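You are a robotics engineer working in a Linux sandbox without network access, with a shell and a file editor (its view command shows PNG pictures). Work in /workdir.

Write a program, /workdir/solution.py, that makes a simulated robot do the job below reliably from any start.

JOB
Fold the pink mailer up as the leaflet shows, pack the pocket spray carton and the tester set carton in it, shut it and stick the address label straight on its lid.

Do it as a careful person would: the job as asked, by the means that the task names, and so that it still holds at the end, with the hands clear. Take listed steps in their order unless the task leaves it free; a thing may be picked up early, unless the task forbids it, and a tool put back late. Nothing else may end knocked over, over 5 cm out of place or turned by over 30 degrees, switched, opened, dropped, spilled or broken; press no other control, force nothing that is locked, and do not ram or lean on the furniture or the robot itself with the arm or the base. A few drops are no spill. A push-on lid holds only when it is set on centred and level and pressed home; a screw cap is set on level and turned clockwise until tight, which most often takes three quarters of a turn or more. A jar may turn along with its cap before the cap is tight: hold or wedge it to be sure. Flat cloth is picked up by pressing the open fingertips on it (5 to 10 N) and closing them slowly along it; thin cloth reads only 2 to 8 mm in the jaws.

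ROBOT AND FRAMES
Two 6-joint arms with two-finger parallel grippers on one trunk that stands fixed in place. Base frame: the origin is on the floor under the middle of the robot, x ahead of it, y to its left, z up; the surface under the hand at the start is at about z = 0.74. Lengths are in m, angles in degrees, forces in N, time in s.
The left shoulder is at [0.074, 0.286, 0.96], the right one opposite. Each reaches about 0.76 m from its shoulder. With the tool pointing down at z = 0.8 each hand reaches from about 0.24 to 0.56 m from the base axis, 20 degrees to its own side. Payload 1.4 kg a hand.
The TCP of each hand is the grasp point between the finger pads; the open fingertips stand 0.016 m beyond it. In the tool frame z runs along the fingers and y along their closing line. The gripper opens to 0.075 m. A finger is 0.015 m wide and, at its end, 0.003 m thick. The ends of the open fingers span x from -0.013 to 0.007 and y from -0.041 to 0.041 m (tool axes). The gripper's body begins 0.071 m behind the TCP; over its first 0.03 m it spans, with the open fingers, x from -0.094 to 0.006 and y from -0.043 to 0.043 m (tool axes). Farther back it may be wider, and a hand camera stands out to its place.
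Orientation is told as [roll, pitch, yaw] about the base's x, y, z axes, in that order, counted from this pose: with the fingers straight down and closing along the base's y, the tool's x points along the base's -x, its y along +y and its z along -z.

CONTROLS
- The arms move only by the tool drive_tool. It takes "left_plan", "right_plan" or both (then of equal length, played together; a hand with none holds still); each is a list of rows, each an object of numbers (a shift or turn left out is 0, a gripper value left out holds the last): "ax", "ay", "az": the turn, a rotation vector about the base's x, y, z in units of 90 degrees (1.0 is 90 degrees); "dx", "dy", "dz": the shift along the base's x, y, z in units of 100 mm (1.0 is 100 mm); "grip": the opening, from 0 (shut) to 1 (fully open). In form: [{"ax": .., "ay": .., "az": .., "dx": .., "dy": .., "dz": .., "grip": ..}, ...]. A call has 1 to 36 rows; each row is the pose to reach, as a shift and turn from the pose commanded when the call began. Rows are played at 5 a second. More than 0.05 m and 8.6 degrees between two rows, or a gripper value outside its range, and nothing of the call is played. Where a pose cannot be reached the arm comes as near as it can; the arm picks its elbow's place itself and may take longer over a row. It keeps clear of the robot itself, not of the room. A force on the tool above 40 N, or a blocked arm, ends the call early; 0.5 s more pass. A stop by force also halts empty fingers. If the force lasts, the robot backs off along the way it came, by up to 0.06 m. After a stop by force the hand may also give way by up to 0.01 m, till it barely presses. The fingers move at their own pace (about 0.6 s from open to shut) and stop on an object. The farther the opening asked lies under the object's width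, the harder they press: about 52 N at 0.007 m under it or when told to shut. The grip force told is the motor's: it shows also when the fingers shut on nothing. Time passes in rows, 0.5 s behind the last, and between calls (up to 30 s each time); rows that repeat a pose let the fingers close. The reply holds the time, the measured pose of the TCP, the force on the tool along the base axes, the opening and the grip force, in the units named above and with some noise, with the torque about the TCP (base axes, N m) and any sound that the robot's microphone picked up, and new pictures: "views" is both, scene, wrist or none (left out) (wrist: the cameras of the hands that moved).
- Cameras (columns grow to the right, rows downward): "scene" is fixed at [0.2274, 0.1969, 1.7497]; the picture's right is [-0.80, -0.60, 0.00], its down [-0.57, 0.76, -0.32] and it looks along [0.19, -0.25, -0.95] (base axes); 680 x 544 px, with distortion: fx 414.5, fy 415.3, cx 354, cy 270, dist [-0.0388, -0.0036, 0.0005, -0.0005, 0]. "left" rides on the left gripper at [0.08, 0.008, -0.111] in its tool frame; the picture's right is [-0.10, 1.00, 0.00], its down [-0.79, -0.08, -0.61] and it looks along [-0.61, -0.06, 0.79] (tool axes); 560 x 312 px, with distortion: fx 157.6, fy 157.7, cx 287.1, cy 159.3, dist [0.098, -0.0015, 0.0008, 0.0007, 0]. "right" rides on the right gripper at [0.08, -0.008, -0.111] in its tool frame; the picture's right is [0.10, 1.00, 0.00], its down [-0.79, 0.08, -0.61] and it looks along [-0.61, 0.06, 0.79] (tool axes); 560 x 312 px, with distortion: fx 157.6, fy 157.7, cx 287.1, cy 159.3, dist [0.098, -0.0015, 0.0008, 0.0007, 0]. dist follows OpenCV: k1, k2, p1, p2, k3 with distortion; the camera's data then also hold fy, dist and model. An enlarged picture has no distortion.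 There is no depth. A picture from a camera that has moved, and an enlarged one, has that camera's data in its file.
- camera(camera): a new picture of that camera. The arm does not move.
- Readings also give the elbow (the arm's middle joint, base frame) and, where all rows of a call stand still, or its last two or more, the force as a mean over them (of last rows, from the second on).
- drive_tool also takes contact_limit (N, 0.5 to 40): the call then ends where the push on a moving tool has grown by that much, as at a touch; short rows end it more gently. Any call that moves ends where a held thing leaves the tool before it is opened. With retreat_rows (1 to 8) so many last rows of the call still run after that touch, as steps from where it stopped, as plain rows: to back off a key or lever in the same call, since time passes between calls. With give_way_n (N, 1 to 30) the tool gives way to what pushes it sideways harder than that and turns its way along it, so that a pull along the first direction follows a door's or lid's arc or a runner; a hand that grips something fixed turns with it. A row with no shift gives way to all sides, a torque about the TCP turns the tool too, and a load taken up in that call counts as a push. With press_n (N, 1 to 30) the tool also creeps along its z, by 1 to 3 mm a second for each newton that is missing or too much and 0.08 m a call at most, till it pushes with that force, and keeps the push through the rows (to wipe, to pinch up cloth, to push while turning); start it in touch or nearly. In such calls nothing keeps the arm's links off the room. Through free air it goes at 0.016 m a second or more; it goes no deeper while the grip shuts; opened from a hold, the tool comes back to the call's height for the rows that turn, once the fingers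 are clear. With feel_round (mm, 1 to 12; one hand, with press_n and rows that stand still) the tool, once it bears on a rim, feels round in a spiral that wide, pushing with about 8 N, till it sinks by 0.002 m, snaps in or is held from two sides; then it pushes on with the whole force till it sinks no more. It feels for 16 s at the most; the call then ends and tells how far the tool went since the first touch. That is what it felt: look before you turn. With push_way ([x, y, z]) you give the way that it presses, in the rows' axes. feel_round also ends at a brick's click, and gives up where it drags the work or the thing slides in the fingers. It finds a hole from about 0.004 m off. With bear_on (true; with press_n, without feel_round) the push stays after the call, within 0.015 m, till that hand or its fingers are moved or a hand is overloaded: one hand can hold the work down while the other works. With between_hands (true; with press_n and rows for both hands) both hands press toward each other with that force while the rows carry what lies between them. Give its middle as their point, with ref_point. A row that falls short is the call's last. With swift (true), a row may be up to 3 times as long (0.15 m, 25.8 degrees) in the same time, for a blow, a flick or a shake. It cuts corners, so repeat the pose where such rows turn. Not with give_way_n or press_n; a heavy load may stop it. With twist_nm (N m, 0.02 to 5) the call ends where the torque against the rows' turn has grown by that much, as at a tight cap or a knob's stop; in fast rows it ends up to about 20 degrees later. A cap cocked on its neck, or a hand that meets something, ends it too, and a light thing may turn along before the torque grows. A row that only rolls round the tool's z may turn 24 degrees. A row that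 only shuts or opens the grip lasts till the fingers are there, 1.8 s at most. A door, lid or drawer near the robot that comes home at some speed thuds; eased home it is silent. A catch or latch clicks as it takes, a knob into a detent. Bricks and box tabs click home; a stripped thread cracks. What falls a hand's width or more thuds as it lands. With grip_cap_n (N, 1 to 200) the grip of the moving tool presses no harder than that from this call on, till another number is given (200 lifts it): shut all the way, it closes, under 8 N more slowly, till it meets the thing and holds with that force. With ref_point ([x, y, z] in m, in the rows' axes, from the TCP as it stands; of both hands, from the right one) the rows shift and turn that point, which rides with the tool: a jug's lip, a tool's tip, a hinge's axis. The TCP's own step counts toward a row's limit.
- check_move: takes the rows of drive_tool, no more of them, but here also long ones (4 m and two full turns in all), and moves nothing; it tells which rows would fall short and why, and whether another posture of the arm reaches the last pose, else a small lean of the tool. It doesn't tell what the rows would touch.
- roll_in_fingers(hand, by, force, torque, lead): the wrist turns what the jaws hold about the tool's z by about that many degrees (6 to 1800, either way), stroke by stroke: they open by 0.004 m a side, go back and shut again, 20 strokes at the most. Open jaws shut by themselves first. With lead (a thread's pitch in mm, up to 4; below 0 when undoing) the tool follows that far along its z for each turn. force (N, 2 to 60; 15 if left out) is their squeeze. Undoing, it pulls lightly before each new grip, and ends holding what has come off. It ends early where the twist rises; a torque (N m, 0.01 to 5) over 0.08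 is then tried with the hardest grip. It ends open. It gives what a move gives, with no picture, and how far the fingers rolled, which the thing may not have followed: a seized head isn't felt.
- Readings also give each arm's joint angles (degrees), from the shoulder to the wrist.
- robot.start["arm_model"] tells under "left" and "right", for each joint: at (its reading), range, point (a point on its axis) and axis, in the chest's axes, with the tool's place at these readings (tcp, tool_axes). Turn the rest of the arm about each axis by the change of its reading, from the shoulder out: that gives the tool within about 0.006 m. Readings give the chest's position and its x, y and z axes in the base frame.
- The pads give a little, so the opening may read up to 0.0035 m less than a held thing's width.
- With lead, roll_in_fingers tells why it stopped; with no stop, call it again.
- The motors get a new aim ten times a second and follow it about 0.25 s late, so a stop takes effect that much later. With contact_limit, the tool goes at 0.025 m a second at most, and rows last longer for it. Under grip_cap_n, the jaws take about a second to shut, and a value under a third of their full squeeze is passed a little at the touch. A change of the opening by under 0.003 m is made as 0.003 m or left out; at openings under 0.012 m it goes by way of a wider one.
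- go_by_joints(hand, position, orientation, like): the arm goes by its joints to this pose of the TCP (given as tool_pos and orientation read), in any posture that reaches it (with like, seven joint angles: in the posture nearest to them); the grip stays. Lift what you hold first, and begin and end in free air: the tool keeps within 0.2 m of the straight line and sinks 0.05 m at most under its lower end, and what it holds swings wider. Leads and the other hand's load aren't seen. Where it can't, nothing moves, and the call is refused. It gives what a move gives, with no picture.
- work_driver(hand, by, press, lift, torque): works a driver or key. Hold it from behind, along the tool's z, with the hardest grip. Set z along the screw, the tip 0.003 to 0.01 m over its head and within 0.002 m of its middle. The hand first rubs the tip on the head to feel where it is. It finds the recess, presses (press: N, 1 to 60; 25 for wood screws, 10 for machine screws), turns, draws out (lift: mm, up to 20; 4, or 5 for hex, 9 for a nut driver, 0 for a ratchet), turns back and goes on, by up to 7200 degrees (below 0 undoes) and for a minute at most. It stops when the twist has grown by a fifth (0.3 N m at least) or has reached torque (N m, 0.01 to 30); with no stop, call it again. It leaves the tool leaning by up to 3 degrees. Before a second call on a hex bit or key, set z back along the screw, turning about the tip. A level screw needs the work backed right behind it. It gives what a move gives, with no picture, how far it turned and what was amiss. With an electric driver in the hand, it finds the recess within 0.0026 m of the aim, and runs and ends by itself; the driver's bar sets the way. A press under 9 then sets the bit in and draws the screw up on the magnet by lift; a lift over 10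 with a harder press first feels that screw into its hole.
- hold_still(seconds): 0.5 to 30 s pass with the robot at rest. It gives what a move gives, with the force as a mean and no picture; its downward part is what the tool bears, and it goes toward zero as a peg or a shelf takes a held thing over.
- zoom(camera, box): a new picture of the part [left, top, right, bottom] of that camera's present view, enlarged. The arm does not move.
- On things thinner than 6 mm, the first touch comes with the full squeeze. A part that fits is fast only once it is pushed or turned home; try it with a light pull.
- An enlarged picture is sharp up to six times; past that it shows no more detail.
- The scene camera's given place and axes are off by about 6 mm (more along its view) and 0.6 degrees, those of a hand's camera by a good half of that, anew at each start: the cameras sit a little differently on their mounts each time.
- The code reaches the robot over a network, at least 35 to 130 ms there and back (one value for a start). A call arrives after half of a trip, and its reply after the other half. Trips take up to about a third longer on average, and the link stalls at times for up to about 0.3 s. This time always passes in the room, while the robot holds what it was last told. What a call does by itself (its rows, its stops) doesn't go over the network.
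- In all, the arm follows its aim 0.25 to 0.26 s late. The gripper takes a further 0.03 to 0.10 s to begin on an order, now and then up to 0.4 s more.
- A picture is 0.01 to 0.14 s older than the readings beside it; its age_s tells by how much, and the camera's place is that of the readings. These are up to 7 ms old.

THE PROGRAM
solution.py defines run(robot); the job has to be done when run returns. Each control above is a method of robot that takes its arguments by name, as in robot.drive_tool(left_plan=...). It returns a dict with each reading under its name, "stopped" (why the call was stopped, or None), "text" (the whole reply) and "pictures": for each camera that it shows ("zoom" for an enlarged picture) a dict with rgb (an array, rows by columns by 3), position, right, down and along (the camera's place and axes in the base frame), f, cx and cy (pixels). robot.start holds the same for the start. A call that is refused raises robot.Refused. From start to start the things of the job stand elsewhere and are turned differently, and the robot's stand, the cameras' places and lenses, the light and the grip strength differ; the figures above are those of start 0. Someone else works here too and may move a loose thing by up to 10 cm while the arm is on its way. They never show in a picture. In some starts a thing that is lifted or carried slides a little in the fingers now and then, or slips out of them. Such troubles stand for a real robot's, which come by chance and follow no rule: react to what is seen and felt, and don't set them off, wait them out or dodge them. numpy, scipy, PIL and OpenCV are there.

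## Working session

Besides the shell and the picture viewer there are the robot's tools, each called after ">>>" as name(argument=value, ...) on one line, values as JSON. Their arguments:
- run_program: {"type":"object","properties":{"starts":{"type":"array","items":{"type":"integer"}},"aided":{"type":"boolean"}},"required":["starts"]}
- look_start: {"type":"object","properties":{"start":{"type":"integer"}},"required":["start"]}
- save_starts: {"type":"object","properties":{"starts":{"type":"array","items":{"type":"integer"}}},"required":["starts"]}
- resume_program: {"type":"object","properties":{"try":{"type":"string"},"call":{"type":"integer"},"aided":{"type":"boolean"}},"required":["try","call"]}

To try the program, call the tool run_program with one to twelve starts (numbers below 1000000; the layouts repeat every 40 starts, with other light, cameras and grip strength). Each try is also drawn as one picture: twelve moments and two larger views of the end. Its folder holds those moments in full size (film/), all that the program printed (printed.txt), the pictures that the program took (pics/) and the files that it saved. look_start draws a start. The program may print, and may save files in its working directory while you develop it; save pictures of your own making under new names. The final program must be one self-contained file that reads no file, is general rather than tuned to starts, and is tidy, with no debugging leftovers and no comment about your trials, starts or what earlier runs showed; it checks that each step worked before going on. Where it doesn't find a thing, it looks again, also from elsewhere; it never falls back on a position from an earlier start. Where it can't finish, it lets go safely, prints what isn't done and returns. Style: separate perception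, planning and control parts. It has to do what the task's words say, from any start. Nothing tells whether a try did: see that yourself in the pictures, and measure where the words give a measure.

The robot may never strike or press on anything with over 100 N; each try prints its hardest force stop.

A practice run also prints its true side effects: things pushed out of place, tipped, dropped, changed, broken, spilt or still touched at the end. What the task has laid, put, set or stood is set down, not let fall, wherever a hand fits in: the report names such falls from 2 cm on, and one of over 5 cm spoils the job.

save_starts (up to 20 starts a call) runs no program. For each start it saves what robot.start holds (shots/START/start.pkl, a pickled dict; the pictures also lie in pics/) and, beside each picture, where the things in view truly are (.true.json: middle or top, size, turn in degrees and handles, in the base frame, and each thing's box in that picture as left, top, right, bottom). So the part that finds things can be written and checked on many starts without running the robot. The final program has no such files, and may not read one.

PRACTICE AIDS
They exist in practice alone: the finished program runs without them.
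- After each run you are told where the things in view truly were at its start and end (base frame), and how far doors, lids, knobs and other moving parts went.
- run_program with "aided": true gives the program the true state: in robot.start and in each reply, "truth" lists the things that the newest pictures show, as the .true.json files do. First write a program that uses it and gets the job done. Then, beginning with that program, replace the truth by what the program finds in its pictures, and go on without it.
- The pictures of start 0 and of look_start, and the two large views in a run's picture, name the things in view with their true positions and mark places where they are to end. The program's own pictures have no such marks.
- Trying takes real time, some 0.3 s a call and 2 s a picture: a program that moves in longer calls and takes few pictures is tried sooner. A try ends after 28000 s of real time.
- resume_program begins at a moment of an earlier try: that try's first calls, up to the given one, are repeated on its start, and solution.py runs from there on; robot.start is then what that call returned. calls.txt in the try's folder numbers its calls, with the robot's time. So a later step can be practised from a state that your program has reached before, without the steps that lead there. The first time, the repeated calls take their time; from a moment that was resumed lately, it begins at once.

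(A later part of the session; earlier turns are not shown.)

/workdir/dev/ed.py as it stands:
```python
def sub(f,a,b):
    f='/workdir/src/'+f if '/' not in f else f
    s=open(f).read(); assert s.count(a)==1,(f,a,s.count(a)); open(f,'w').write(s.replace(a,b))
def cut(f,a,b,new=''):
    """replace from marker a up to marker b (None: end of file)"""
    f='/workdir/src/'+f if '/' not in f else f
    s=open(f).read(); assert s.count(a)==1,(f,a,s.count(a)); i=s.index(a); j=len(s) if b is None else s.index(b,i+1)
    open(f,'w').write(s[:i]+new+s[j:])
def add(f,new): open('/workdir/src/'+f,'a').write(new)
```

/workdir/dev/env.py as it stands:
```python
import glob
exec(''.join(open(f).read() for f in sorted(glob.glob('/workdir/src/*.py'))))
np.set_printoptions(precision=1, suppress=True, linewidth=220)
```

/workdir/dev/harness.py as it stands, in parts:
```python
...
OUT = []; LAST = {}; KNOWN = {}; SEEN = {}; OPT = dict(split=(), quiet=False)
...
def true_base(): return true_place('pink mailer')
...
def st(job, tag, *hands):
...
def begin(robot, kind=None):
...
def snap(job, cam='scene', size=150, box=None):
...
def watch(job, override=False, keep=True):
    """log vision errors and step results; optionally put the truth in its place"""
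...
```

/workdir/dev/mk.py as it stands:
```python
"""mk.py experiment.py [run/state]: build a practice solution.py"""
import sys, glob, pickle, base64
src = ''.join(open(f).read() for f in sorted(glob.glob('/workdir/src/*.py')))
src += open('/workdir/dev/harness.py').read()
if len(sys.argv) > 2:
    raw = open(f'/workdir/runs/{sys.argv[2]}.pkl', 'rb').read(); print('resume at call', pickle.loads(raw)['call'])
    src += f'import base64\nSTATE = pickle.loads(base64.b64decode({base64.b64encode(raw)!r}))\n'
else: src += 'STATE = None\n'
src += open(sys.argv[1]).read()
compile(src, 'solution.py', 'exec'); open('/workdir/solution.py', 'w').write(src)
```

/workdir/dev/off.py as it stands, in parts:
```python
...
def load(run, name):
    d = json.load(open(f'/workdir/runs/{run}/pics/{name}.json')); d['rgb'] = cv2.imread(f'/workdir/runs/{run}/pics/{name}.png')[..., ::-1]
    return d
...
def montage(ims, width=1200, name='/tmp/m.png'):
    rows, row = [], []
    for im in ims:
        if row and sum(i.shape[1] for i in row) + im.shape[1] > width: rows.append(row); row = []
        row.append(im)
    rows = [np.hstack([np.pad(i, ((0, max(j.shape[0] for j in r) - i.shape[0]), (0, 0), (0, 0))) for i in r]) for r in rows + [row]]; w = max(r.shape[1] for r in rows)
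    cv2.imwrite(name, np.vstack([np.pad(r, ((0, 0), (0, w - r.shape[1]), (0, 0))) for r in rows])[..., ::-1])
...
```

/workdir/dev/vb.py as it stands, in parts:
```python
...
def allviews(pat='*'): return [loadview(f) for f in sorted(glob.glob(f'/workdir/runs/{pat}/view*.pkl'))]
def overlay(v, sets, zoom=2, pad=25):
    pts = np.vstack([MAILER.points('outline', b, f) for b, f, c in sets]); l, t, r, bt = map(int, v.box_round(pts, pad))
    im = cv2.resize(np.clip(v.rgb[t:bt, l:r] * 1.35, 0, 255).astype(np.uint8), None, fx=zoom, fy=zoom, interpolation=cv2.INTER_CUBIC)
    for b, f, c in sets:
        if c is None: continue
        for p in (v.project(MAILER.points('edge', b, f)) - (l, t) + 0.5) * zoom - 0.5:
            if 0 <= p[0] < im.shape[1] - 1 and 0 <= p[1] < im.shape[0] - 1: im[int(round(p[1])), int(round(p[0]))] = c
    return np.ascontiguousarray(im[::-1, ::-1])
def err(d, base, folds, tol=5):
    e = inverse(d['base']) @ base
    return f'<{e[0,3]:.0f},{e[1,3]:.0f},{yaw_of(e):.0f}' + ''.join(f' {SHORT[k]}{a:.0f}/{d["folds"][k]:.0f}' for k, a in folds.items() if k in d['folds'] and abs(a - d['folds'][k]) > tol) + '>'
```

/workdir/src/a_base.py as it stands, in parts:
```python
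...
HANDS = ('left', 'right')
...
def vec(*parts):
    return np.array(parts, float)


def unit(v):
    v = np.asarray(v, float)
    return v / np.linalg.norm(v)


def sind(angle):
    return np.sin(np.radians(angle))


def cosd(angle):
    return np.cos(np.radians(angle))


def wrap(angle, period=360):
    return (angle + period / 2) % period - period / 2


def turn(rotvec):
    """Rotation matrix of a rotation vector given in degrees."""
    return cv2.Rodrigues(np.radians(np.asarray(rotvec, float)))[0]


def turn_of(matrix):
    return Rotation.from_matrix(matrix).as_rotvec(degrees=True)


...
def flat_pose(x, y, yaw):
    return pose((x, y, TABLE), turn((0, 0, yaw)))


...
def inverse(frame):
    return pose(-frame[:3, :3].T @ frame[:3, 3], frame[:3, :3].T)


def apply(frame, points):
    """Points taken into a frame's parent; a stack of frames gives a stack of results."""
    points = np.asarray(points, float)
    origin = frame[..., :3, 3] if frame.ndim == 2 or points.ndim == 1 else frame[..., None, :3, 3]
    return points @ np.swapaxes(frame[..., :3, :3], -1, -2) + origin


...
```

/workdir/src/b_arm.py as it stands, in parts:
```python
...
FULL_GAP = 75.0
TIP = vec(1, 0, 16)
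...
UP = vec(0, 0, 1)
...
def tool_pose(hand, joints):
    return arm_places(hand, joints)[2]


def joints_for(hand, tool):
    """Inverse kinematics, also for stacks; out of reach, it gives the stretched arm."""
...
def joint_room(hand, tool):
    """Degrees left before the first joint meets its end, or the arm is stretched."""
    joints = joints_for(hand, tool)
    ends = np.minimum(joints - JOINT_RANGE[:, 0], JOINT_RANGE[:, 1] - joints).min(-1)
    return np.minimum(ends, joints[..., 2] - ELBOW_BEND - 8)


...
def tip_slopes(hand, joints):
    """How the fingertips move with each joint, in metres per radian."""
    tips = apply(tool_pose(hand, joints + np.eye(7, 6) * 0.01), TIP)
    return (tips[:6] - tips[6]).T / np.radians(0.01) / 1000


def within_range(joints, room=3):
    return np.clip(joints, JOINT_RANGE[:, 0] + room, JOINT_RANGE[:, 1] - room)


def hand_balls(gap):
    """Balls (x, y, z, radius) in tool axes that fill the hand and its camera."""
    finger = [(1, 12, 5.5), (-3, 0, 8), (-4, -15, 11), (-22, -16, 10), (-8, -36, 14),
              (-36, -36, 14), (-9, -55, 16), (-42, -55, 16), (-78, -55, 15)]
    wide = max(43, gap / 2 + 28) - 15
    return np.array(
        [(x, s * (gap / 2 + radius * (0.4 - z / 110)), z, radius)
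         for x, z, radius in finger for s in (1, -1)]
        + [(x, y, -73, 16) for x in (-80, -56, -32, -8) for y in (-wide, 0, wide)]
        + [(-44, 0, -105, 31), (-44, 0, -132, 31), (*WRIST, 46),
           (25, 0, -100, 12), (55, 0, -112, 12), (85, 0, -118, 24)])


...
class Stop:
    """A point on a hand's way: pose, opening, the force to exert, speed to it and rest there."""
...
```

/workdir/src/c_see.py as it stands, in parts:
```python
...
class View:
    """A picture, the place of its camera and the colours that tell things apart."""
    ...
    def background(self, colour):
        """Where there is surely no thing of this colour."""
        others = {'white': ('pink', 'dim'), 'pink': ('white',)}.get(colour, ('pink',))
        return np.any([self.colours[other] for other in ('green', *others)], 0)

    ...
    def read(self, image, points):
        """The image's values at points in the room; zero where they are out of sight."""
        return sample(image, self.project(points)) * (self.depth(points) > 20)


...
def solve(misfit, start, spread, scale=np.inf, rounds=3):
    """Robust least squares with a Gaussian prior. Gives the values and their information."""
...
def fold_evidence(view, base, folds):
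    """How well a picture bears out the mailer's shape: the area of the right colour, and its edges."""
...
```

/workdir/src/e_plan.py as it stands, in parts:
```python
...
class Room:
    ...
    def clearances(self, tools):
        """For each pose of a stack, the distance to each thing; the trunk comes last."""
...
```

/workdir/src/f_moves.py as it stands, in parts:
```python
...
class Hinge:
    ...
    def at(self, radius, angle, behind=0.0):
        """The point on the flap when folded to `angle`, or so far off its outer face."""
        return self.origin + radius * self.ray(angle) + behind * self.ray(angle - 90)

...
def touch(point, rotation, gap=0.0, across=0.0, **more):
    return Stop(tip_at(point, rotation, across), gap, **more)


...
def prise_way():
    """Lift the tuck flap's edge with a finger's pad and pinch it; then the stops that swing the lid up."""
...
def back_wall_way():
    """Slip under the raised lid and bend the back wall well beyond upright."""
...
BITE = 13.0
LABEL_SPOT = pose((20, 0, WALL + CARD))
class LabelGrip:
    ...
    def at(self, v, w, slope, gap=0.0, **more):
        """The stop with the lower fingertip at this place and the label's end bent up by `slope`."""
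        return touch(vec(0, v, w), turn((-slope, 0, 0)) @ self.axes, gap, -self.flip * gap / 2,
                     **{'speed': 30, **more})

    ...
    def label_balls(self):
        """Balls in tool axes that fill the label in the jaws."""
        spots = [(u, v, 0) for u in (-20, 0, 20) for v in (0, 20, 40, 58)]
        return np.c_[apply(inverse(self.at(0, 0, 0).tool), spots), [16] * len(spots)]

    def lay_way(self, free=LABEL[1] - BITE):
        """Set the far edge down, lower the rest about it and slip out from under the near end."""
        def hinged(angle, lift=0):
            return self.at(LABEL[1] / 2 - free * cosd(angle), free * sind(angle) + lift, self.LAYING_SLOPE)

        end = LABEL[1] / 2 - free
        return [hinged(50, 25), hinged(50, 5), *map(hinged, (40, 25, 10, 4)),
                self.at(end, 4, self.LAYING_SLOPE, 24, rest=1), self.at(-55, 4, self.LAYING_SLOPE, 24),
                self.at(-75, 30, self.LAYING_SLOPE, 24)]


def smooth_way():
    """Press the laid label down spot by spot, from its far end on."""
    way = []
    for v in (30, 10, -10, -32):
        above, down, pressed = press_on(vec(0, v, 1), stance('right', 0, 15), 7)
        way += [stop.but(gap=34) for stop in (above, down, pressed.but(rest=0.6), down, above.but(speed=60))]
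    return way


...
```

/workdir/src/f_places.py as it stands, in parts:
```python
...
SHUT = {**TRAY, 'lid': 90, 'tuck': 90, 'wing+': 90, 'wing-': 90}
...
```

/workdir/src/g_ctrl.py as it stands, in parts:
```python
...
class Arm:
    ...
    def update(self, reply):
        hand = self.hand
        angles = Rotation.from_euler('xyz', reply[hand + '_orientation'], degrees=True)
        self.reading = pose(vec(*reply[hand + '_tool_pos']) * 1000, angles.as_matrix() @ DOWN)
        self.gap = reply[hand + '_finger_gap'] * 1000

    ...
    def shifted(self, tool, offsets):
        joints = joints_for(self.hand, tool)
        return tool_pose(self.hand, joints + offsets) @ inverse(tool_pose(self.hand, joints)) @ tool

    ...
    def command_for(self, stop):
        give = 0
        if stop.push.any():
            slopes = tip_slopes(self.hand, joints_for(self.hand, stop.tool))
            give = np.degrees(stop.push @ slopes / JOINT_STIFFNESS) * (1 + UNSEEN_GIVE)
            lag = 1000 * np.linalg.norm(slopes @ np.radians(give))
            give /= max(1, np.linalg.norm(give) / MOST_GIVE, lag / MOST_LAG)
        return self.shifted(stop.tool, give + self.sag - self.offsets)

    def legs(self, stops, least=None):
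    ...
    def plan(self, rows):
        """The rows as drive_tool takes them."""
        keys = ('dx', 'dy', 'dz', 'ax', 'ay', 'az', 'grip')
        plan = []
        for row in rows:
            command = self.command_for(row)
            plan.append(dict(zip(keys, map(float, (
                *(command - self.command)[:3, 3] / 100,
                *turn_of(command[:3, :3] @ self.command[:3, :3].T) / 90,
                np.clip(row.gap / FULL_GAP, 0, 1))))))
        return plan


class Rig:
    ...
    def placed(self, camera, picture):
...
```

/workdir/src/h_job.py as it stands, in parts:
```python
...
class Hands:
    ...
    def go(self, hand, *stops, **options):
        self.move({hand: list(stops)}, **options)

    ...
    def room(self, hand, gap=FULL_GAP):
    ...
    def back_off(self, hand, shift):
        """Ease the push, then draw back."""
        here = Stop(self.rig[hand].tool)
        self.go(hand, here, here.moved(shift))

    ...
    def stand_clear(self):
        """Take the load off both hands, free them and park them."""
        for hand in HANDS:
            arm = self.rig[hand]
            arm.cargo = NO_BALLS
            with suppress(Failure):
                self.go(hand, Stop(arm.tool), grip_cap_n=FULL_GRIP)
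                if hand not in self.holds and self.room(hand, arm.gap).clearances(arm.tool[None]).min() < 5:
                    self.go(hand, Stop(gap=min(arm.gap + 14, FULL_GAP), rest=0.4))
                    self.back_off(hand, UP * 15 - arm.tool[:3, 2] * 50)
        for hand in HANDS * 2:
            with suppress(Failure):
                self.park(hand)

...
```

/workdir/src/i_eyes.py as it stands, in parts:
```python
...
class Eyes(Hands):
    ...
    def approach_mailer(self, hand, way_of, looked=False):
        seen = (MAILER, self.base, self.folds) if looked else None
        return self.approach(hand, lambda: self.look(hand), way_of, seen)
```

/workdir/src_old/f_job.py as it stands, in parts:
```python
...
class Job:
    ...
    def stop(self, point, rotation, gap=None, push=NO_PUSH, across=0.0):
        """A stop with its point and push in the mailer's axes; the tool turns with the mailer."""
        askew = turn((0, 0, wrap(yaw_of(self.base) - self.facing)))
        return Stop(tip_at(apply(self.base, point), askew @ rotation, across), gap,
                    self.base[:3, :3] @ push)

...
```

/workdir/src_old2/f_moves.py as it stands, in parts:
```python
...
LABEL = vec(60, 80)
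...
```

View /workdir/runs/086_start4/film.png

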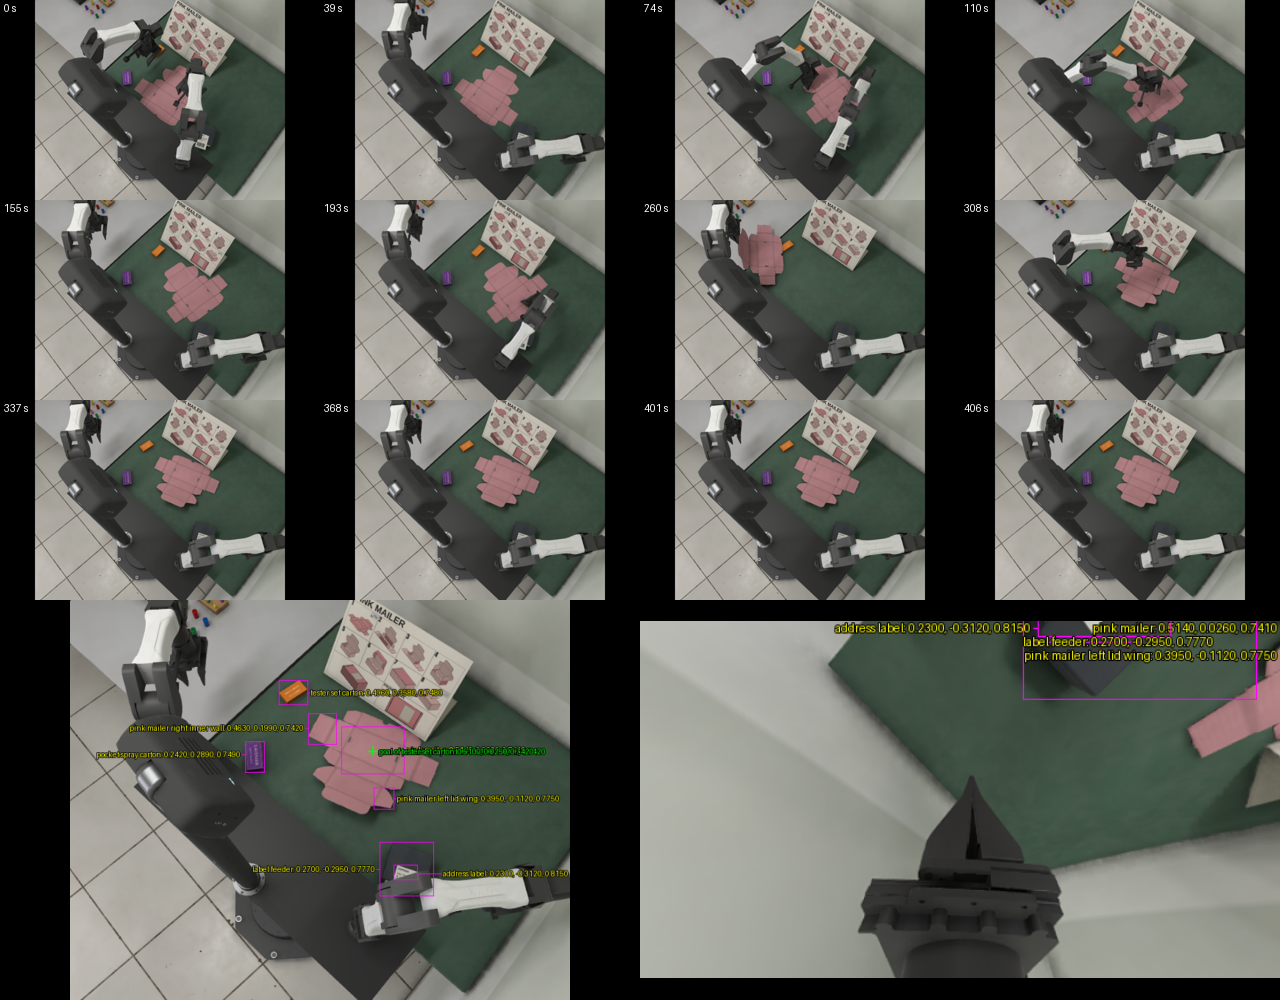

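```bash
cd /workdir; cat > /tmp/p.py <<'E'
exec(open('/workdir/dev/ed.py').read())
sub('b_arm.py',"def hand_balls(gap):",'''def nearest_in_range(hand, joints):
    """Joint angles within their range that keep the fingertips in place and turn the tool least."""
    goal, found = tool_pose(hand, joints), within_range(joints)
    for _ in range(6 * (found != joints).any()):
        errors = np.array([np.append(apply(tool, TIP) - apply(goal, TIP), turn_of(tool[:3, :3] @ goal[:3, :3].T) / 5)
                           for tool in tool_pose(hand, found + np.eye(7, 6) * 0.01)])
        slopes = (errors[:6] - errors[6]).T / 0.01
        pushed_out = within_range(found + np.sign(joints - found) * 0.1) == found
        step = np.linalg.solve(slopes.T @ slopes + np.diag(0.01 + 1e6 * pushed_out * (found != joints)),
                               -slopes.T @ errors[6])
        found = within_range(found + np.clip(step, -10, 10))
    return found


def hand_balls(gap):''')
sub('g_ctrl.py',"""        return self.shifted(stop.tool, give + self.sag - self.offsets)
""","""        return self.shifted(stop.tool, nearest_in_range(self.hand, joints + give + self.sag - self.offsets) - joints)
""")
sub('g_ctrl.py',"""        give = 0
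        if stop.push.any():
            slopes = tip_slopes(self.hand, joints_for(self.hand, stop.tool))
""","""        joints, give = joints_for(self.hand, stop.tool), 0
        if stop.push.any():
            slopes = tip_slopes(self.hand, joints)
""")
cut('g_ctrl.py',"        plan = []\n        for row in rows:","        return plan",'''        plan, swing = [], vec(0, 0, 0)
        for row in rows:
            command = self.command_for(row)
            before, swing = swing, turn_of(command[:3, :3] @ self.command[:3, :3].T)
            if np.linalg.norm(swing - before) > 180:
                swing = swing - 360 * unit(swing)
            values = *(command - self.command)[:3, 3] / 100, *swing / 90, np.clip(row.gap / FULL_GAP, 0, 1)
            plan.append(dict(zip(keys, map(float, values))))
''')
cut('h_job.py',"                if hand not in self.holds and self.room","        for hand in HANDS * 2",'''                pinches = arm.aim.gap < arm.gap - 0.5
                if hand not in self.holds and (pinches or self.room(hand).clearances(arm.tool[None]).min() < 5):
                    self.go(hand, Stop(gap=min(arm.gap + 14, FULL_GAP), rest=0.4))
                    self.back_off(hand, UP * 15 - arm.tool[:3, 2] * 50)
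''')
E
python /tmp/p.py; cat > /tmp/t.py <<'E'
exec(open('/workdir/dev/off.py').read())
np.set_printoptions(precision=1,suppress=True,linewidth=200)
b=flat_pose(448,-129,-12)
for s in sum(prise_way(),[])[7:]+back_wall_way()[:8]:
    t=s.placed(b).tool; j=joints_for('left',t); f=nearest_in_range('left',j+vec(0,0,0,0,0,0)); u=tool_pose('left',f)
    print(j, round(joint_room('left',t)), (f-j) if abs(f-j).max()>0 else '', round(np.linalg.norm(apply(u,TIP)-apply(t,TIP)),1), round(np.linalg.norm(turn_of(u[:3,:3]@t[:3,:3].T))))
for j in (vec(30,40,60,100,30,50),vec(30,40,60,60,80,130),vec(30,40,60,-95,150,125)):
    f=nearest_in_range('left',j); u,t=tool_pose('left',f),tool_pose('left',j); print(f, round(np.linalg.norm(apply(u,TIP)-apply(t,TIP)),1), round(np.linalg.norm(turn_of(u[:3,:3]@t[:3,:3].T))))
E
python /tmp/t.py
cat > dev/x2.py <<'E'
def lab(job):
    t = SEEN['address label']; inv = inverse(true_base()); return f"la{apply(inv, LAST['gauge'][:3,:3] @ (vec(*t['centre']) * 1000) + LAST['gauge'][:3,3]).round()} y{wrap(t['yaw'] - SEEN['pink mailer']['yaw'], 180):.0f} t{t['tilt']} z{vec(*t['foot_top_z']) * 1000 - 740}"
def run(robot):
    job = begin(robot); watch(job); arm = job.rig['right']; job.folds.update(SHUT)
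    way = [stop.placed(LABEL_SPOT) for stop in job.label_grip.lay_way()]; arm.cargo = job.label_grip.label_balls()
    st(job, 'peeled', 'right'); print(lab(job)); snap(job, 'right', (180, 60, 400, 220))
    for k, s in enumerate(job.approach_mailer('right', lambda: way, True)):
        job.go('right', s)
        if k in (0, 2, 4, 5, 6, 7): st(job, f'l{k}', 'right'); print(lab(job))
        if k in (0, 4, 6): snap(job, size=70)
    print(OUT)
E
python dev/mk.py dev/x2.py 086_start0/s23
```

```text
[ 10.3  68.9  43.4  69.1 130.   -2.2] 19  0.0 0
[  5.8  81.6  29.   80.9 151.4 -13.1] 7  0.0 0
[  6.2  86.6  22.9  84.7 157.3 -15.3] 1  0.0 0
[  5.5  92.5  13.8  89.3 157.1 -16.8] -8 [-0.  -3.8  7.7 -4.3  0.   0.4] 1.1 0
[  6.6  83.2  27.   82.8 157.4 -14.1] 5  0.0 0
[ 10.5  69.   41.4  72.  147.   -2.8] 16  0.0 0
[ 15.6  64.3  38.4  73.6 135.9   5.1] 14  0.0 0
[ 21.7  71.7  13.8  87.6 125.4  11.9] -8 [-0.  -2.4  4.8 -2.6  0.   0.1] 2.2 0
[ 13.1  65.5  41.2  72.  140.    1.7] 16  0.0 0
[  6.6  82.   29.4  80.5 155.4 -13.1] 7  0.0 0
[  6.7  81.6  30.2  79.9 155.5 -12.8] 8  0.0 0
[  1.1  89.7  13.8  99.4 153.8 -25.3] -11 [ -0.2 -11.2  22.  -14.4   0.1   3.2] 15.8 2
[  1.9  88.8  13.8  90.1 140.9 -16.1] -8 [-0.  -4.5  9.1 -5.1  0.   0.4] 1.9 0
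[  3.3  83.9  28.1  77.6 137.3 -13. ] 6  0.0 0
[  7.   78.5  39.8  67.3 137.8  -7.5] 18  0.0 0
[  8.2  75.3  40.5  69.7 145.8  -6.7] 18  0.0 0
[ 10.8  72.5  44.8  65.2 154.   -2.7] 23  0.0 0
[ 15.6  68.5  54.8  47.9 157.7   9.5] 20  0.0 0
[ 20.6  68.   59.3  34.1 154.6  20.5] 23  0.0 0
[ 24.8  70.   55.7  34.8 145.8  23.2] 32  0.0 0
[30.6 31.  72.6 85.  29.5 40.4] 0.0 6
[ 27.7  40.3  59.7  58.1  85.1 115. ] 0.1 13
[ 29.4  31.1  70.9 -85.  153.3 114.8] 0.1 7
resume at call 464
```

>>> resume_program(try="086_start0", call=464, aided=true)

```text
start 0: the program ran to its end; ended at 954 s after 31 calls; force stops 1, the hardest at 40 N; side effects: order label is still touched; picture: runs/087_start0/film.png
truly, at the start (base frame, m): pink mailer middle [0.38, -0.168, 0.741], turned 91.0 degrees; pocket spray carton middle [0.27, 0.19, 0.749], turned -132.0 degrees; pink mailer inside top [0.376, -0.168, 0.742], turned 91.0 degrees; tester set carton middle [0.451, 0.222, 0.748], turned 76.0 degrees; address label middle [0.459, -0.388, 0.815], turned -117.0 degrees; pink mailer back wall middle [0.299, -0.169, 0.741], turned to -0.0 degrees (shut 90.0, open 0.0); pink mailer left back ear middle [0.302, -0.275, 0.741], turned to 0.0 degrees (shut 90.0, open 0.0); pink mailer left outer wall middle [0.381, -0.284, 0.741], turned to -0.0 degrees (shut 90.0, open 0.0); pink mailer lid middle [0.22, -0.17, 0.741], turned to -0.0 degrees (shut 90.0, open 0.0); pink mailer left wall top middle [0.382, -0.316, 0.741], turned to -0.0 degrees (shut 90.0, open 0.0); pink mailer right inner wall middle [0.378, 0.012, 0.741], turned to -0.0 degrees (shut 90.0, open 0.0); pink mailer left lid wing middle [0.221, -0.268, 0.741], turned to 0.0 degrees (shut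 90.0, open 0.0); pink mailer right back ear middle [0.3, -0.062, 0.741], turned to 0.0 degrees (shut 90.0, open 0.0); pink mailer right wall top middle [0.378, -0.019, 0.741], turned to -0.0 degrees (shut 90.0, open 0.0); pink mailer right lid wing middle [0.218, -0.071, 0.741], turned to 0.0 degrees (shut 90.0, open 0.0); pink mailer front wall middle [0.46, -0.167, 0.741], turned to 0.0 degrees (shut 90.0, open 0.0)
truly, at the end (base frame, m): pink mailer middle [0.356, -0.027, 0.741], turned -106.0 degrees; pocket spray carton middle [0.353, -0.024, 0.751], turned 75.0 degrees; pink mailer inside top [0.359, -0.028, 0.742], turned -106.0 degrees; tester set carton middle [0.35, -0.024, 0.769], turned -105.0 degrees; address label middle [0.352, -0.046, 0.82], turned -106.0 degrees; pink mailer lid middle [0.356, -0.027, 0.798], turned to 91.5 degrees (shut 90.0, open 0.0); pink mailer tuck flap middle [0.308, -0.014, 0.77], turned to 88.1 degrees (shut 90.0, open 0.0); pink mailer front wall middle [0.306, -0.013, 0.77], turned to 89.4 degrees (shut 90.0, open 0.0); pink mailer right wall top middle [0.332, -0.109, 0.8], turned to 83.0 degrees (shut 90.0, open 0.0); pink mailer right lid wing middle [0.336, -0.098, 0.776], turned to 99.1 degrees (shut 90.0, open 0.0); pink mailer right inner wall middle [0.333, -0.105, 0.772], turned to 96.2 degrees (shut 90.0, open 0.0); pink mailer right front ear middle [0.304, -0.1, 0.769], turned to 89.4 degrees (shut 90.0, open 0.0); pink mailer back wall middle [0.404, -0.041, 0.771], turned to 91.0 degrees (shut 90.0, open 0.0); pink mailer right outer wall middle [0.332, -0.111, 0.771], turned to 89.6 degrees (shut 90.0, open 0.0); pink mailer left wall top middle [0.379, 0.054, 0.8], turned to 82.6 degrees (shut 90.0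, open 0.0); pink mailer left lid wing middle [0.376, 0.043, 0.777], turned to 101.5 degrees (shut 90.0, open 0.0)
truly, parts that move: pink mailer back wall turns from 90 (shut) to 0 (open) degrees: -0 at the start, -0.1 to 138 on the way, 91 at the end; pink mailer left back ear turns from 90 (shut) to 0 (open) degrees: 0 at the start, -4.2 to 146.9 on the way, 89.5 at the end; pink mailer left outer wall turns from 90 (shut) to 0 (open) degrees: -0 at the start, -0 to 90 on the way, 89.6 at the end; pink mailer lid turns from 90 (shut) to 0 (open) degrees: -0 at the start, -2.6 to 91.5 on the way, 91.5 at the end; pink mailer left wall top turns from 90 (shut) to 0 (open) degrees: -0 at the start, -0 to 91 on the way, 82.6 at the end; pink mailer right inner wall turns from 90 (shut) to 0 (open) degrees: -0 at the start, -0 to 108.5 on the way, 96.2 at the end; pink mailer left lid wing turns from 90 (shut) to 0 (open) degrees: 0 at the start, -1.4 to 171.1 on the way, 101.5 at the end; pink mailer right back ear turns from 90 (shut) to 0 (open) degrees: 0 at the start, -4.2 to 149 on the way, 89.5 at the end
peeled: r[375 41 158] lag[0 2 2] F[0 1 1] g0 box[0 2 0]y-0 
la[378.  50. 139.] y-28 t63 z[104. 175.]
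l0: r[17 -3 119] lag[3 0 -3] F[1 1 -1] g0 box[0 2 0]y-0 
la[ 18.   8. 102.] y0 t52 z[ 71. 133.]
l2: r[17 -20 90] lag[3 -1 -1] F[1 -1 0] g0 box[0 2 0]y-0 
la[20.  1. 82.] y0 t31 z[ 60. 103.]
l4: r[15 -25 65] lag[5 -2 -1] F[2 -1 0] g0 box[0 2 0]y-0 
la[19. -2. 69.] y0 t4 z[59. 79.]
l5: r[17 -20 69] lag[3 2 4] F[1 0 0] g24 box[0 1 0]y-0 
la[19. -3. 68.] y-1 t35 z[60. 77.]
l6: r[15 -45 69] lag[5 -1 3] F[1 -2 1] g24 box[5 -17 0]y-6 
la[19. -5. 68.] y-1 t14 z[60. 75.]
l7: r[16 -68 93] lag[4 2 5] F[1 0 1] g24 box[11 -50 0]y-17 
la[19.  1. 80.] y0 t44 z[ 60. 100.]
[]
```

```bash
cd /workdir; cat > /tmp/p.py <<'E'
exec(open('/workdir/dev/ed.py').read())
cut('f_moves.py',"    def lay_way(self","def smooth_way",'''    def lay_way(self):
        """Set the far edge down and lower the rest about it; then peel the lower finger off the glue.

        Meanwhile the upper finger holds the label on the lid."""
        free = LABEL[1] - BITE
        end = LABEL[1] / 2 - free

        def hinged(angle, lift=0):
            return self.at(LABEL[1] / 2 - free * cosd(angle), free * sind(angle) + lift, self.LAYING_SLOPE)

        def holding(gap, force, w=0, **more):
            return touch(vec(0, end + 24, w), turn((-96, 0, 0)) @ self.axes, gap, self.flip * gap / 2,
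                         push=UP * -force, **{'speed': 15, **more})

        return [hinged(50, 25), hinged(50, 5), *map(hinged, (40, 25, 10, 4)),
                self.at(end, 4, self.LAYING_SLOPE, 24, rest=0.6), self.at(end, 5, 72, 24), holding(24, 0, 2),
                holding(24, 7, rest=0.4), holding(66, 7, rest=0.6), holding(66, 0), holding(66, 0, 40, speed=60)]


''')
E
python /tmp/p.py; sed -i 's/if k in (0, 2, 4, 5, 6, 7)/if k in (4, 6, 7, 8, 9, 11)/; s/if k in (0, 4, 6): snap(job, size=70)/if k in (8, 9, 11): snap(job, "right", (180, 60, 400, 220))/; s/    print(OUT)/    job.press_label(); print(lab(job)); st(job, "end"); snap(job, "right", (130, 20, 450, 220)); job.stand_clear(); print(OUT, SEEN["address label"])/' dev/x2.py; python dev/mk.py dev/x2.py 086_start0/s23
```

```text
resume at call 464
```

>>> resume_program(try="086_start0", call=464, aided=true)

```text
start 0: the program crashed; ended at 968 s after 41 calls; force stops 0; side effects: none; picture: runs/088_start0/film.png
truly, at the start (base frame, m): pink mailer middle [0.38, -0.168, 0.741], turned 91.0 degrees; pocket spray carton middle [0.27, 0.19, 0.749], turned -132.0 degrees; pink mailer inside top [0.376, -0.168, 0.742], turned 91.0 degrees; tester set carton middle [0.451, 0.222, 0.748], turned 76.0 degrees; address label middle [0.459, -0.388, 0.815], turned -117.0 degrees; pink mailer back wall middle [0.299, -0.169, 0.741], turned to -0.0 degrees (shut 90.0, open 0.0); pink mailer left back ear middle [0.302, -0.275, 0.741], turned to 0.0 degrees (shut 90.0, open 0.0); pink mailer left outer wall middle [0.381, -0.284, 0.741], turned to -0.0 degrees (shut 90.0, open 0.0); pink mailer lid middle [0.22, -0.17, 0.741], turned to -0.0 degrees (shut 90.0, open 0.0); pink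 mailer left wall top middle [0.382, -0.316, 0.741], turned to -0.0 degrees (shut 90.0, open 0.0); pink mailer right inner wall middle [0.378, 0.012, 0.741], turned to -0.0 degrees (shut 90.0, open 0.0); pink mailer left lid wing middle [0.221, -0.268, 0.741], turned to 0.0 degrees (shut 90.0, open 0.0); pink mailer right back ear middle [0.3, -0.062, 0.741], turned to 0.0 degrees (shut 90.0, open 0.0); pink mailer right wall top middle [0.378, -0.019, 0.741], turned to -0.0 degrees (shut 90.0, open 0.0); pink mailer right lid wing middle [0.218, -0.071, 0.741], turned to 0.0 degrees (shut 90.0, open 0.0); pink mailer front wall middle [0.46, -0.167, 0.741], turned to 0.0 degrees (shut 90.0, open 0.0)
truly, at the end (base frame, m): pink mailer middle [0.416, -0.016, 0.741], turned -87.0 degrees; address label middle [0.427, -0.034, 0.799], turned -88.0 degrees; pink mailer right wall top middle [0.42, -0.1, 0.8], turned to 83.0 degrees (shut 90.0, open 0.0); pink mailer lid middle [0.417, -0.016, 0.798], turned to 91.5 degrees (shut 90.0, open 0.0); pink mailer right inner wall middle [0.42, -0.097, 0.772], turned to 96.2 degrees (shut 90.0, open 0.0); pink mailer right outer wall middle [0.421, -0.103, 0.771], turned to 89.6 degrees (shut 90.0, open 0.0); pink mailer front wall middle [0.365, -0.018, 0.77], turned to 89.4 degrees (shut 90.0, open 0.0); pink mailer tuck flap middle [0.367, -0.018, 0.769], turned to 88.1 degrees (shut 90.0, open 0.0); pink mailer back wall middle [0.467, -0.013, 0.771], turned to 91.0 degrees (shut 90.0, open 0.0); pink mailer left wall top middle [0.412, 0.069, 0.8], turned to 82.6 degrees (shut 90.0, open 0.0); pink mailer left inner wall middle [0.412, 0.065, 0.772], turned to 96.6 degrees (shut 90.0, open 0.0); pink mailer left outer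 wall middle [0.412, 0.071, 0.771], turned to 89.6 degrees (shut 90.0, open 0.0); label feeder middle [0.497, -0.407, 0.777], turned -117.0 degrees; mailer leaflet middle [0.769, 0.004, 0.873], turned -92.0 degrees
truly, parts that move: pink mailer back wall turns from 90 (shut) to 0 (open) degrees: -0 at the start, -0 to 91 on the way, 91 at the end; pink mailer left back ear turns from 90 (shut) to 0 (open) degrees: 0 at the start, 0 to 0 on the way, 0 at the end; pink mailer left outer wall turns from 90 (shut) to 0 (open) degrees: -0 at the start, -0 to 89.6 on the way, 89.6 at the end; pink mailer lid turns from 90 (shut) to 0 (open) degrees: -0 at the start, -0 to 91.5 on the way, 91.5 at the end; pink mailer left wall top turns from 90 (shut) to 0 (open) degrees: -0 at the start, -0 to 82.6 on the way, 82.6 at the end; pink mailer right inner wall turns from 90 (shut) to 0 (open) degrees: -0 at the start, -0 to 96.2 on the way, 96.2 at the end; pink mailer left lid wing turns from 90 (shut) to 0 (open) degrees: 0 at the start, 0 to 0 on the way, 0 at the end; pink mailer right back ear turns from 90 (shut) to 0 (open) degrees: 0 at the start, 0 to 0 on the way, 0 at the end
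peeled: r[375 41 158] lag[0 2 2] F[0 1 1] g0 box[0 2 0]y-0 
la[378.  50. 139.] y-28 t63 z[104. 175.]
l4: r[16 -25 65] lag[4 -1 -1] F[2 -1 0] g0 box[0 2 0]y-0 
la[19. -2. 69.] y0 t5 z[58. 79.]
l6: r[17 -18 72] lag[3 2 -3] F[0 2 -2] g24 box[0 1 0]y-0 
la[19. 10. 66.] y0 t7 z[61. 72.]
l7: r[20 -18 67] lag[0 3 -4] F[-1 2 0] g24 box[0 1 0]y-0 
la[19. 11. 60.] y0 t4 z[58. 62.]
l8: r[18 -18 61] lag[2 3 0] F[0 1 -6] g24 box[0 1 0]y-0 
la[19. 11. 60.] y0 t4 z[57. 63.]
l9: r[17 -28 62] lag[3 -8 1] F[0 -1 -6] g66 box[1 10 0]y2 
la[19. 10. 60.] y-1 t4 z[57. 63.]
l11: r[21 -39 102] lag[-1 3 2] F[-1 2 2] g66 box[1 10 0]y2 
la[19. 10. 59.] y-1 t3 z[57. 61.]
Traceback (most recent call last):
  File "solution.py", line 2688, in run
    job.press_label(); print(lab(job)); st(job, "end"); snap(job, "right", (130, 20, 450, 220)); job.stand_clear(); print(OUT, SEEN["address label"])
    ~~~~~~~~~~~~~~~^^
  File "solution.py", line 2425, in press_label
    self.go('right', *self.approach('right', self.look_at_lid, smooth_way))
                      ~~~~~~~~~~~~~^^^^^^^^^^^^^^^^^^^^^^^^^^^^^^^^^^^^^^^
  File "solution.py", line 2072, in approach
    shape, place, folds = seen or sight()
                                  ~~~~~^^
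  File "solution.py", line 2600, in <lambda>
    def wrap_method(name, f): g = getattr(job, name); setattr(job, name, lambda *a, **k: f(g, *a, **k))
                                                                                         ~^^^^^^^^^^^^
  File "solution.py", line 2622, in look_at_lid
    def look_at_lid(g): r = g(); thing_error('label', r[1]); out.append('on' + P(inverse(job.base) @ r[1])); return r
                            ~^^
  File "solution.py", line 2064, in look_at_lid
    raise Failure('the label is not seen on the lid')
<run_path>.Failure: the label is not seen on the lid
```

View /workdir/runs/088_start0/snaps.png

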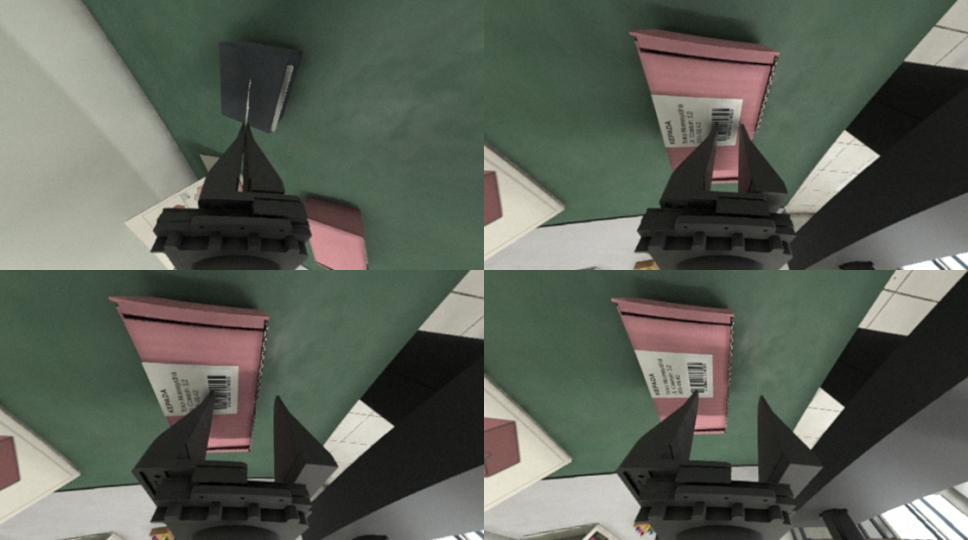

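```bash
cd /workdir; tail -12 runs/088_start0/calls.txt | awk '{printf "%s:%s:%s ", $1,$2,substr($4,1,2)}'; ls runs/088_start0/pics/*.png | tail -5; python - <<'E'
exec(open('/workdir/dev/off.py').read())
fs=sorted(glob.glob('runs/088_start0/pics/*.png'))[-2:]; s=pickle.load(open('runs/086_start0/s23.pkl','rb')); ims=[]
for f in fs:
    v=View(load('088_start0',os.path.basename(f)[:-4]),s['gains']['right']); print(v.told[:3,3].round())
    m=np.dstack([v.colours['white'],v.background('white'),v.colours['white']])*np.uint8(255)
    ims+=[v.rgb[20:220,130:430],m[20:220,130:430]]
montage(ims)
E
```

```text
494:956.4:ca 495:957.8:dr 496:959.3:dr 497:959.4:ca 498:959.5:ca 499:959.7:ca 500:960.8:ch 501:965.2:dr 502:965.3:ca 503:965.9:ch 504:967.9:dr 505:968.0:ca runs/088_start0/pics/547_right.png
runs/088_start0/pics/548_scene.png
runs/088_start0/pics/549_right.png
runs/088_start0/pics/552_right.png
runs/088_start0/pics/555_right.png
[ 292.  -50. 1034.]
[ 293. -140. 1005.]
```

View /tmp/m.png

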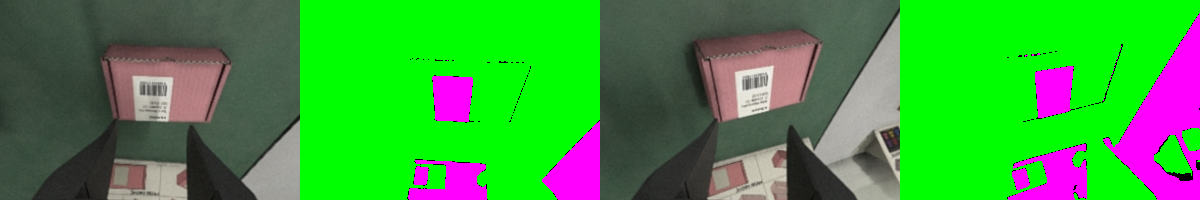

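```bash
cd /workdir; cat > /tmp/p.py <<'E'
exec(open('/workdir/dev/ed.py').read())
sub('f_moves.py',"vec(0, end + 24, w)","vec(0, end + 19, w)")
cut('f_moves.py',"self.at(end, 5, 72, 24), holding(24, 0, 2),","\n\n\ndef smooth_way","""self.at(end - 8, 5, 72, 26), holding(30, 0, 2),
                holding(30, 7, rest=0.4), holding(56, 7, speed=8, rest=0.6), holding(56, 0),
                holding(56, 0, 40, speed=60)]""")
E
python /tmp/p.py; sed -i 's/    job.press_label();/    arm.cargo = NO_BALLS; trace(job, "travel"); job.press_label();/; s/if k in (8, 9, 11): snap.*$/pass/' dev/x2.py; python dev/mk.py dev/x2.py 086_start0/s23
```

```text
resume at call 464
```

>>> resume_program(try="086_start0", call=464, aided=true)

```text
start 0: the program ran to its end; ended at 997 s after 58 calls; force stops 0; side effects: none; picture: runs/089_start0/film.png
truly, at the start (base frame, m): pink mailer middle [0.38, -0.168, 0.741], turned 91.0 degrees; pocket spray carton middle [0.27, 0.19, 0.749], turned -132.0 degrees; pink mailer inside top [0.376, -0.168, 0.742], turned 91.0 degrees; tester set carton middle [0.451, 0.222, 0.748], turned 76.0 degrees; address label middle [0.459, -0.388, 0.815], turned -117.0 degrees; pink mailer back wall middle [0.299, -0.169, 0.741], turned to -0.0 degrees (shut 90.0, open 0.0); pink mailer left back ear middle [0.302, -0.275, 0.741], turned to 0.0 degrees (shut 90.0, open 0.0); pink mailer left outer wall middle [0.381, -0.284, 0.741], turned to -0.0 degrees (shut 90.0, open 0.0); pink mailer lid middle [0.22, -0.17, 0.741], turned to -0.0 degrees (shut 90.0, open 0.0); pink mailer left wall top middle [0.382, -0.316, 0.741], turned to -0.0 degrees (shut 90.0, open 0.0); pink mailer right inner wall middle [0.378, 0.012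, 0.741], turned to -0.0 degrees (shut 90.0, open 0.0); pink mailer left lid wing middle [0.221, -0.268, 0.741], turned to 0.0 degrees (shut 90.0, open 0.0); pink mailer right back ear middle [0.3, -0.062, 0.741], turned to 0.0 degrees (shut 90.0, open 0.0); pink mailer right wall top middle [0.378, -0.019, 0.741], turned to -0.0 degrees (shut 90.0, open 0.0); pink mailer right lid wing middle [0.218, -0.071, 0.741], turned to 0.0 degrees (shut 90.0, open 0.0); pink mailer front wall middle [0.46, -0.167, 0.741], turned to 0.0 degrees (shut 90.0, open 0.0)
truly, at the end (base frame, m): pink mailer middle [0.408, -0.017, 0.741], turned -90.0 degrees; address label middle [0.402, -0.035, 0.799], turned -91.0 degrees; label feeder middle [0.497, -0.407, 0.777], turned -117.0 degrees
truly, parts that move: pink mailer back wall turns from 90 (shut) to 0 (open) degrees: -0 at the start, -0 to 91.1 on the way, 91 at the end; pink mailer left back ear turns from 90 (shut) to 0 (open) degrees: 0 at the start, 0 to 0 on the way, 0 at the end; pink mailer left outer wall turns from 90 (shut) to 0 (open) degrees: -0 at the start, -0 to 89.6 on the way, 89.6 at the end; pink mailer lid turns from 90 (shut) to 0 (open) degrees: -0 at the start, -0 to 91.5 on the way, 91.5 at the end; pink mailer left wall top turns from 90 (shut) to 0 (open) degrees: -0 at the start, -0 to 82.6 on the way, 82.6 at the end; pink mailer right inner wall turns from 90 (shut) to 0 (open) degrees: -0 at the start, -0 to 96.3 on the way, 96.3 at the end; pink mailer left lid wing turns from 90 (shut) to 0 (open) degrees: 0 at the start, 0 to 0 on the way, 0 at the end; pink mailer right back ear turns from 90 (shut) to 0 (open) degrees: 0 at the start, 0 to 0 on the way, 0 at the end
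peeled: r[375 41 158] lag[0 2 2] F[0 1 1] g0 box[0 2 0]y-0 
la[379.  50. 139.] y-28 t63 z[104. 175.]
l4: r[15 -25 67] lag[5 -2 -2] F[2 -2 0] g0 box[0 3 0]y-0 
la[18. -3. 70.] y0 t3 z[59. 80.]
l6: r[16 -23 72] lag[4 1 -3] F[0 2 -1] g27 box[1 0 0]y-0 
la[18. -4. 72.] y-1 t24 z[60. 85.]
l7: r[17 -26 67] lag[3 3 -4] F[-1 2 0] g30 box[1 -1 0]y-1 
la[18. -2. 74.] y0 t12 z[60. 87.]
l8: r[16 -25 61] lag[4 2 0] F[0 1 -6] g30 box[1 -1 0]y-1 
la[18. -2. 69.] y0 t3 z[58. 80.]
l9: r[15 -34 62] lag[5 -2 1] F[0 0 -7] g56 box[2 2 0]y-1 
la[18. -6. 59.] y-1 t3 z[57. 62.]
l11: r[20 -38 101] lag[0 2 2] F[-1 1 2] g56 box[2 2 0]y-1 
la[18. -6. 59.] y-1 t3 z[57. 62.]
travel: r[19 -25 174] lag[0 5 0] F[0 0 -1] g73 box[2 2 0]y-1 
travel: r[15 23 83] lag[3 0 -8] F[0 0 -1] g34 box[0 -1 0]y0 
travel: r[21 -22 172] lag[-1 2 1] F[0 0 0] g75 box[0 -1 0]y0 
la[18. -6. 59.] y-1 t3 z[57. 61.]
end: box[0 -1 0]y0 
travel: r[472 -158 224] lag[-9 3 4] F[-1 1 1] g75 box[0 -1 0]y0 
['la<-0,-0,1>', 'on(18,-7,-0)', 'la<-0,-0,0>', 'on(18,-7,-0)'] {'name': 'address label', 'centre': [0.402, -0.035, 0.799], 'size': [0.06, 0.08, 0.0], 'yaw': -91.0, 'tilt': 3, 'foot_top_z': [0.797, 0.801]}
```

```bash
cd /workdir; cat > /tmp/p.py <<'E'
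exec(open('/workdir/dev/ed.py').read())
sub('f_moves.py',"vec(0, end + 19, w)","vec(0, end + 23, w)")
sub('f_moves.py',"self.at(end - 8, 5, 72, 26)","self.at(end - 5, 5, 72, 26)")
sub('f_moves.py',"for v in (30, 10, -10, -32):","for v in (32, 16, 0, -16, -32):")
E
python /tmp/p.py; cat > /tmp/v.py <<'E'
exec(open('/workdir/dev/vb.py').read())
V=allviews('086_start3'); ims=[]
for v,d in V:
    print(d['name'],d['tag'][0],err(d,*d['got']),end=' | ')
v,d=[x for x in V if x[1]['tag'][0]=='measure'][1]
print(); print([(a,round(fold_evidence(v,d['base'],{**d['folds'],'front':a}))) for a in range(60,105,5)]); print([(a,round(fold_evidence(v,d['got'][0],{**d['got'][1],'front':a}))) for a in range(60,105,5)])
im=overlay(v,[(d['base'],d['folds'],(0,255,0)),(*d['got'],(0,0,255))],1); ims.append(im)
for v,d in [x for x in V if x[1]['tag'][0]=='look'][-3::2]: ims.append(overlay(v,[(d['base'],d['folds'],(0,255,0)),(*d['got'],(0,0,255))],1))
montage(ims)
E
python /tmp/v.py
```

```text
086:092 look <-1,-2,0> | 086:100 look <-1,-0,-0> | 086:115 measure <0,0,0> | 086:119 look <1,1,0> | 086:127 look <-1,-1,-0> | 086:148 measure <-1,1,0 F72/85> | 086:156 look <3,12,3 F72/85> | 086:160 moved <3,12,3 F72/85> | 086:164 look <3,12,4 F72/85> | 086:182 measure <0,0,-1 F68/89> | 086:190 look <30,66,32 B82/76 F68/89> | 086:233 measure <0,1,-0 F52/87> | 
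[(60, 2054), (65, 2123), (70, 2145), (75, 2126), (80, 2079), (85, 2120), (90, 2071), (95, 2054), (100, 2052)]
[(60, 2059), (65, 2122), (70, 2138), (75, 2109), (80, 2091), (85, 2111), (90, 2054), (95, 2044), (100, 2042)]
```

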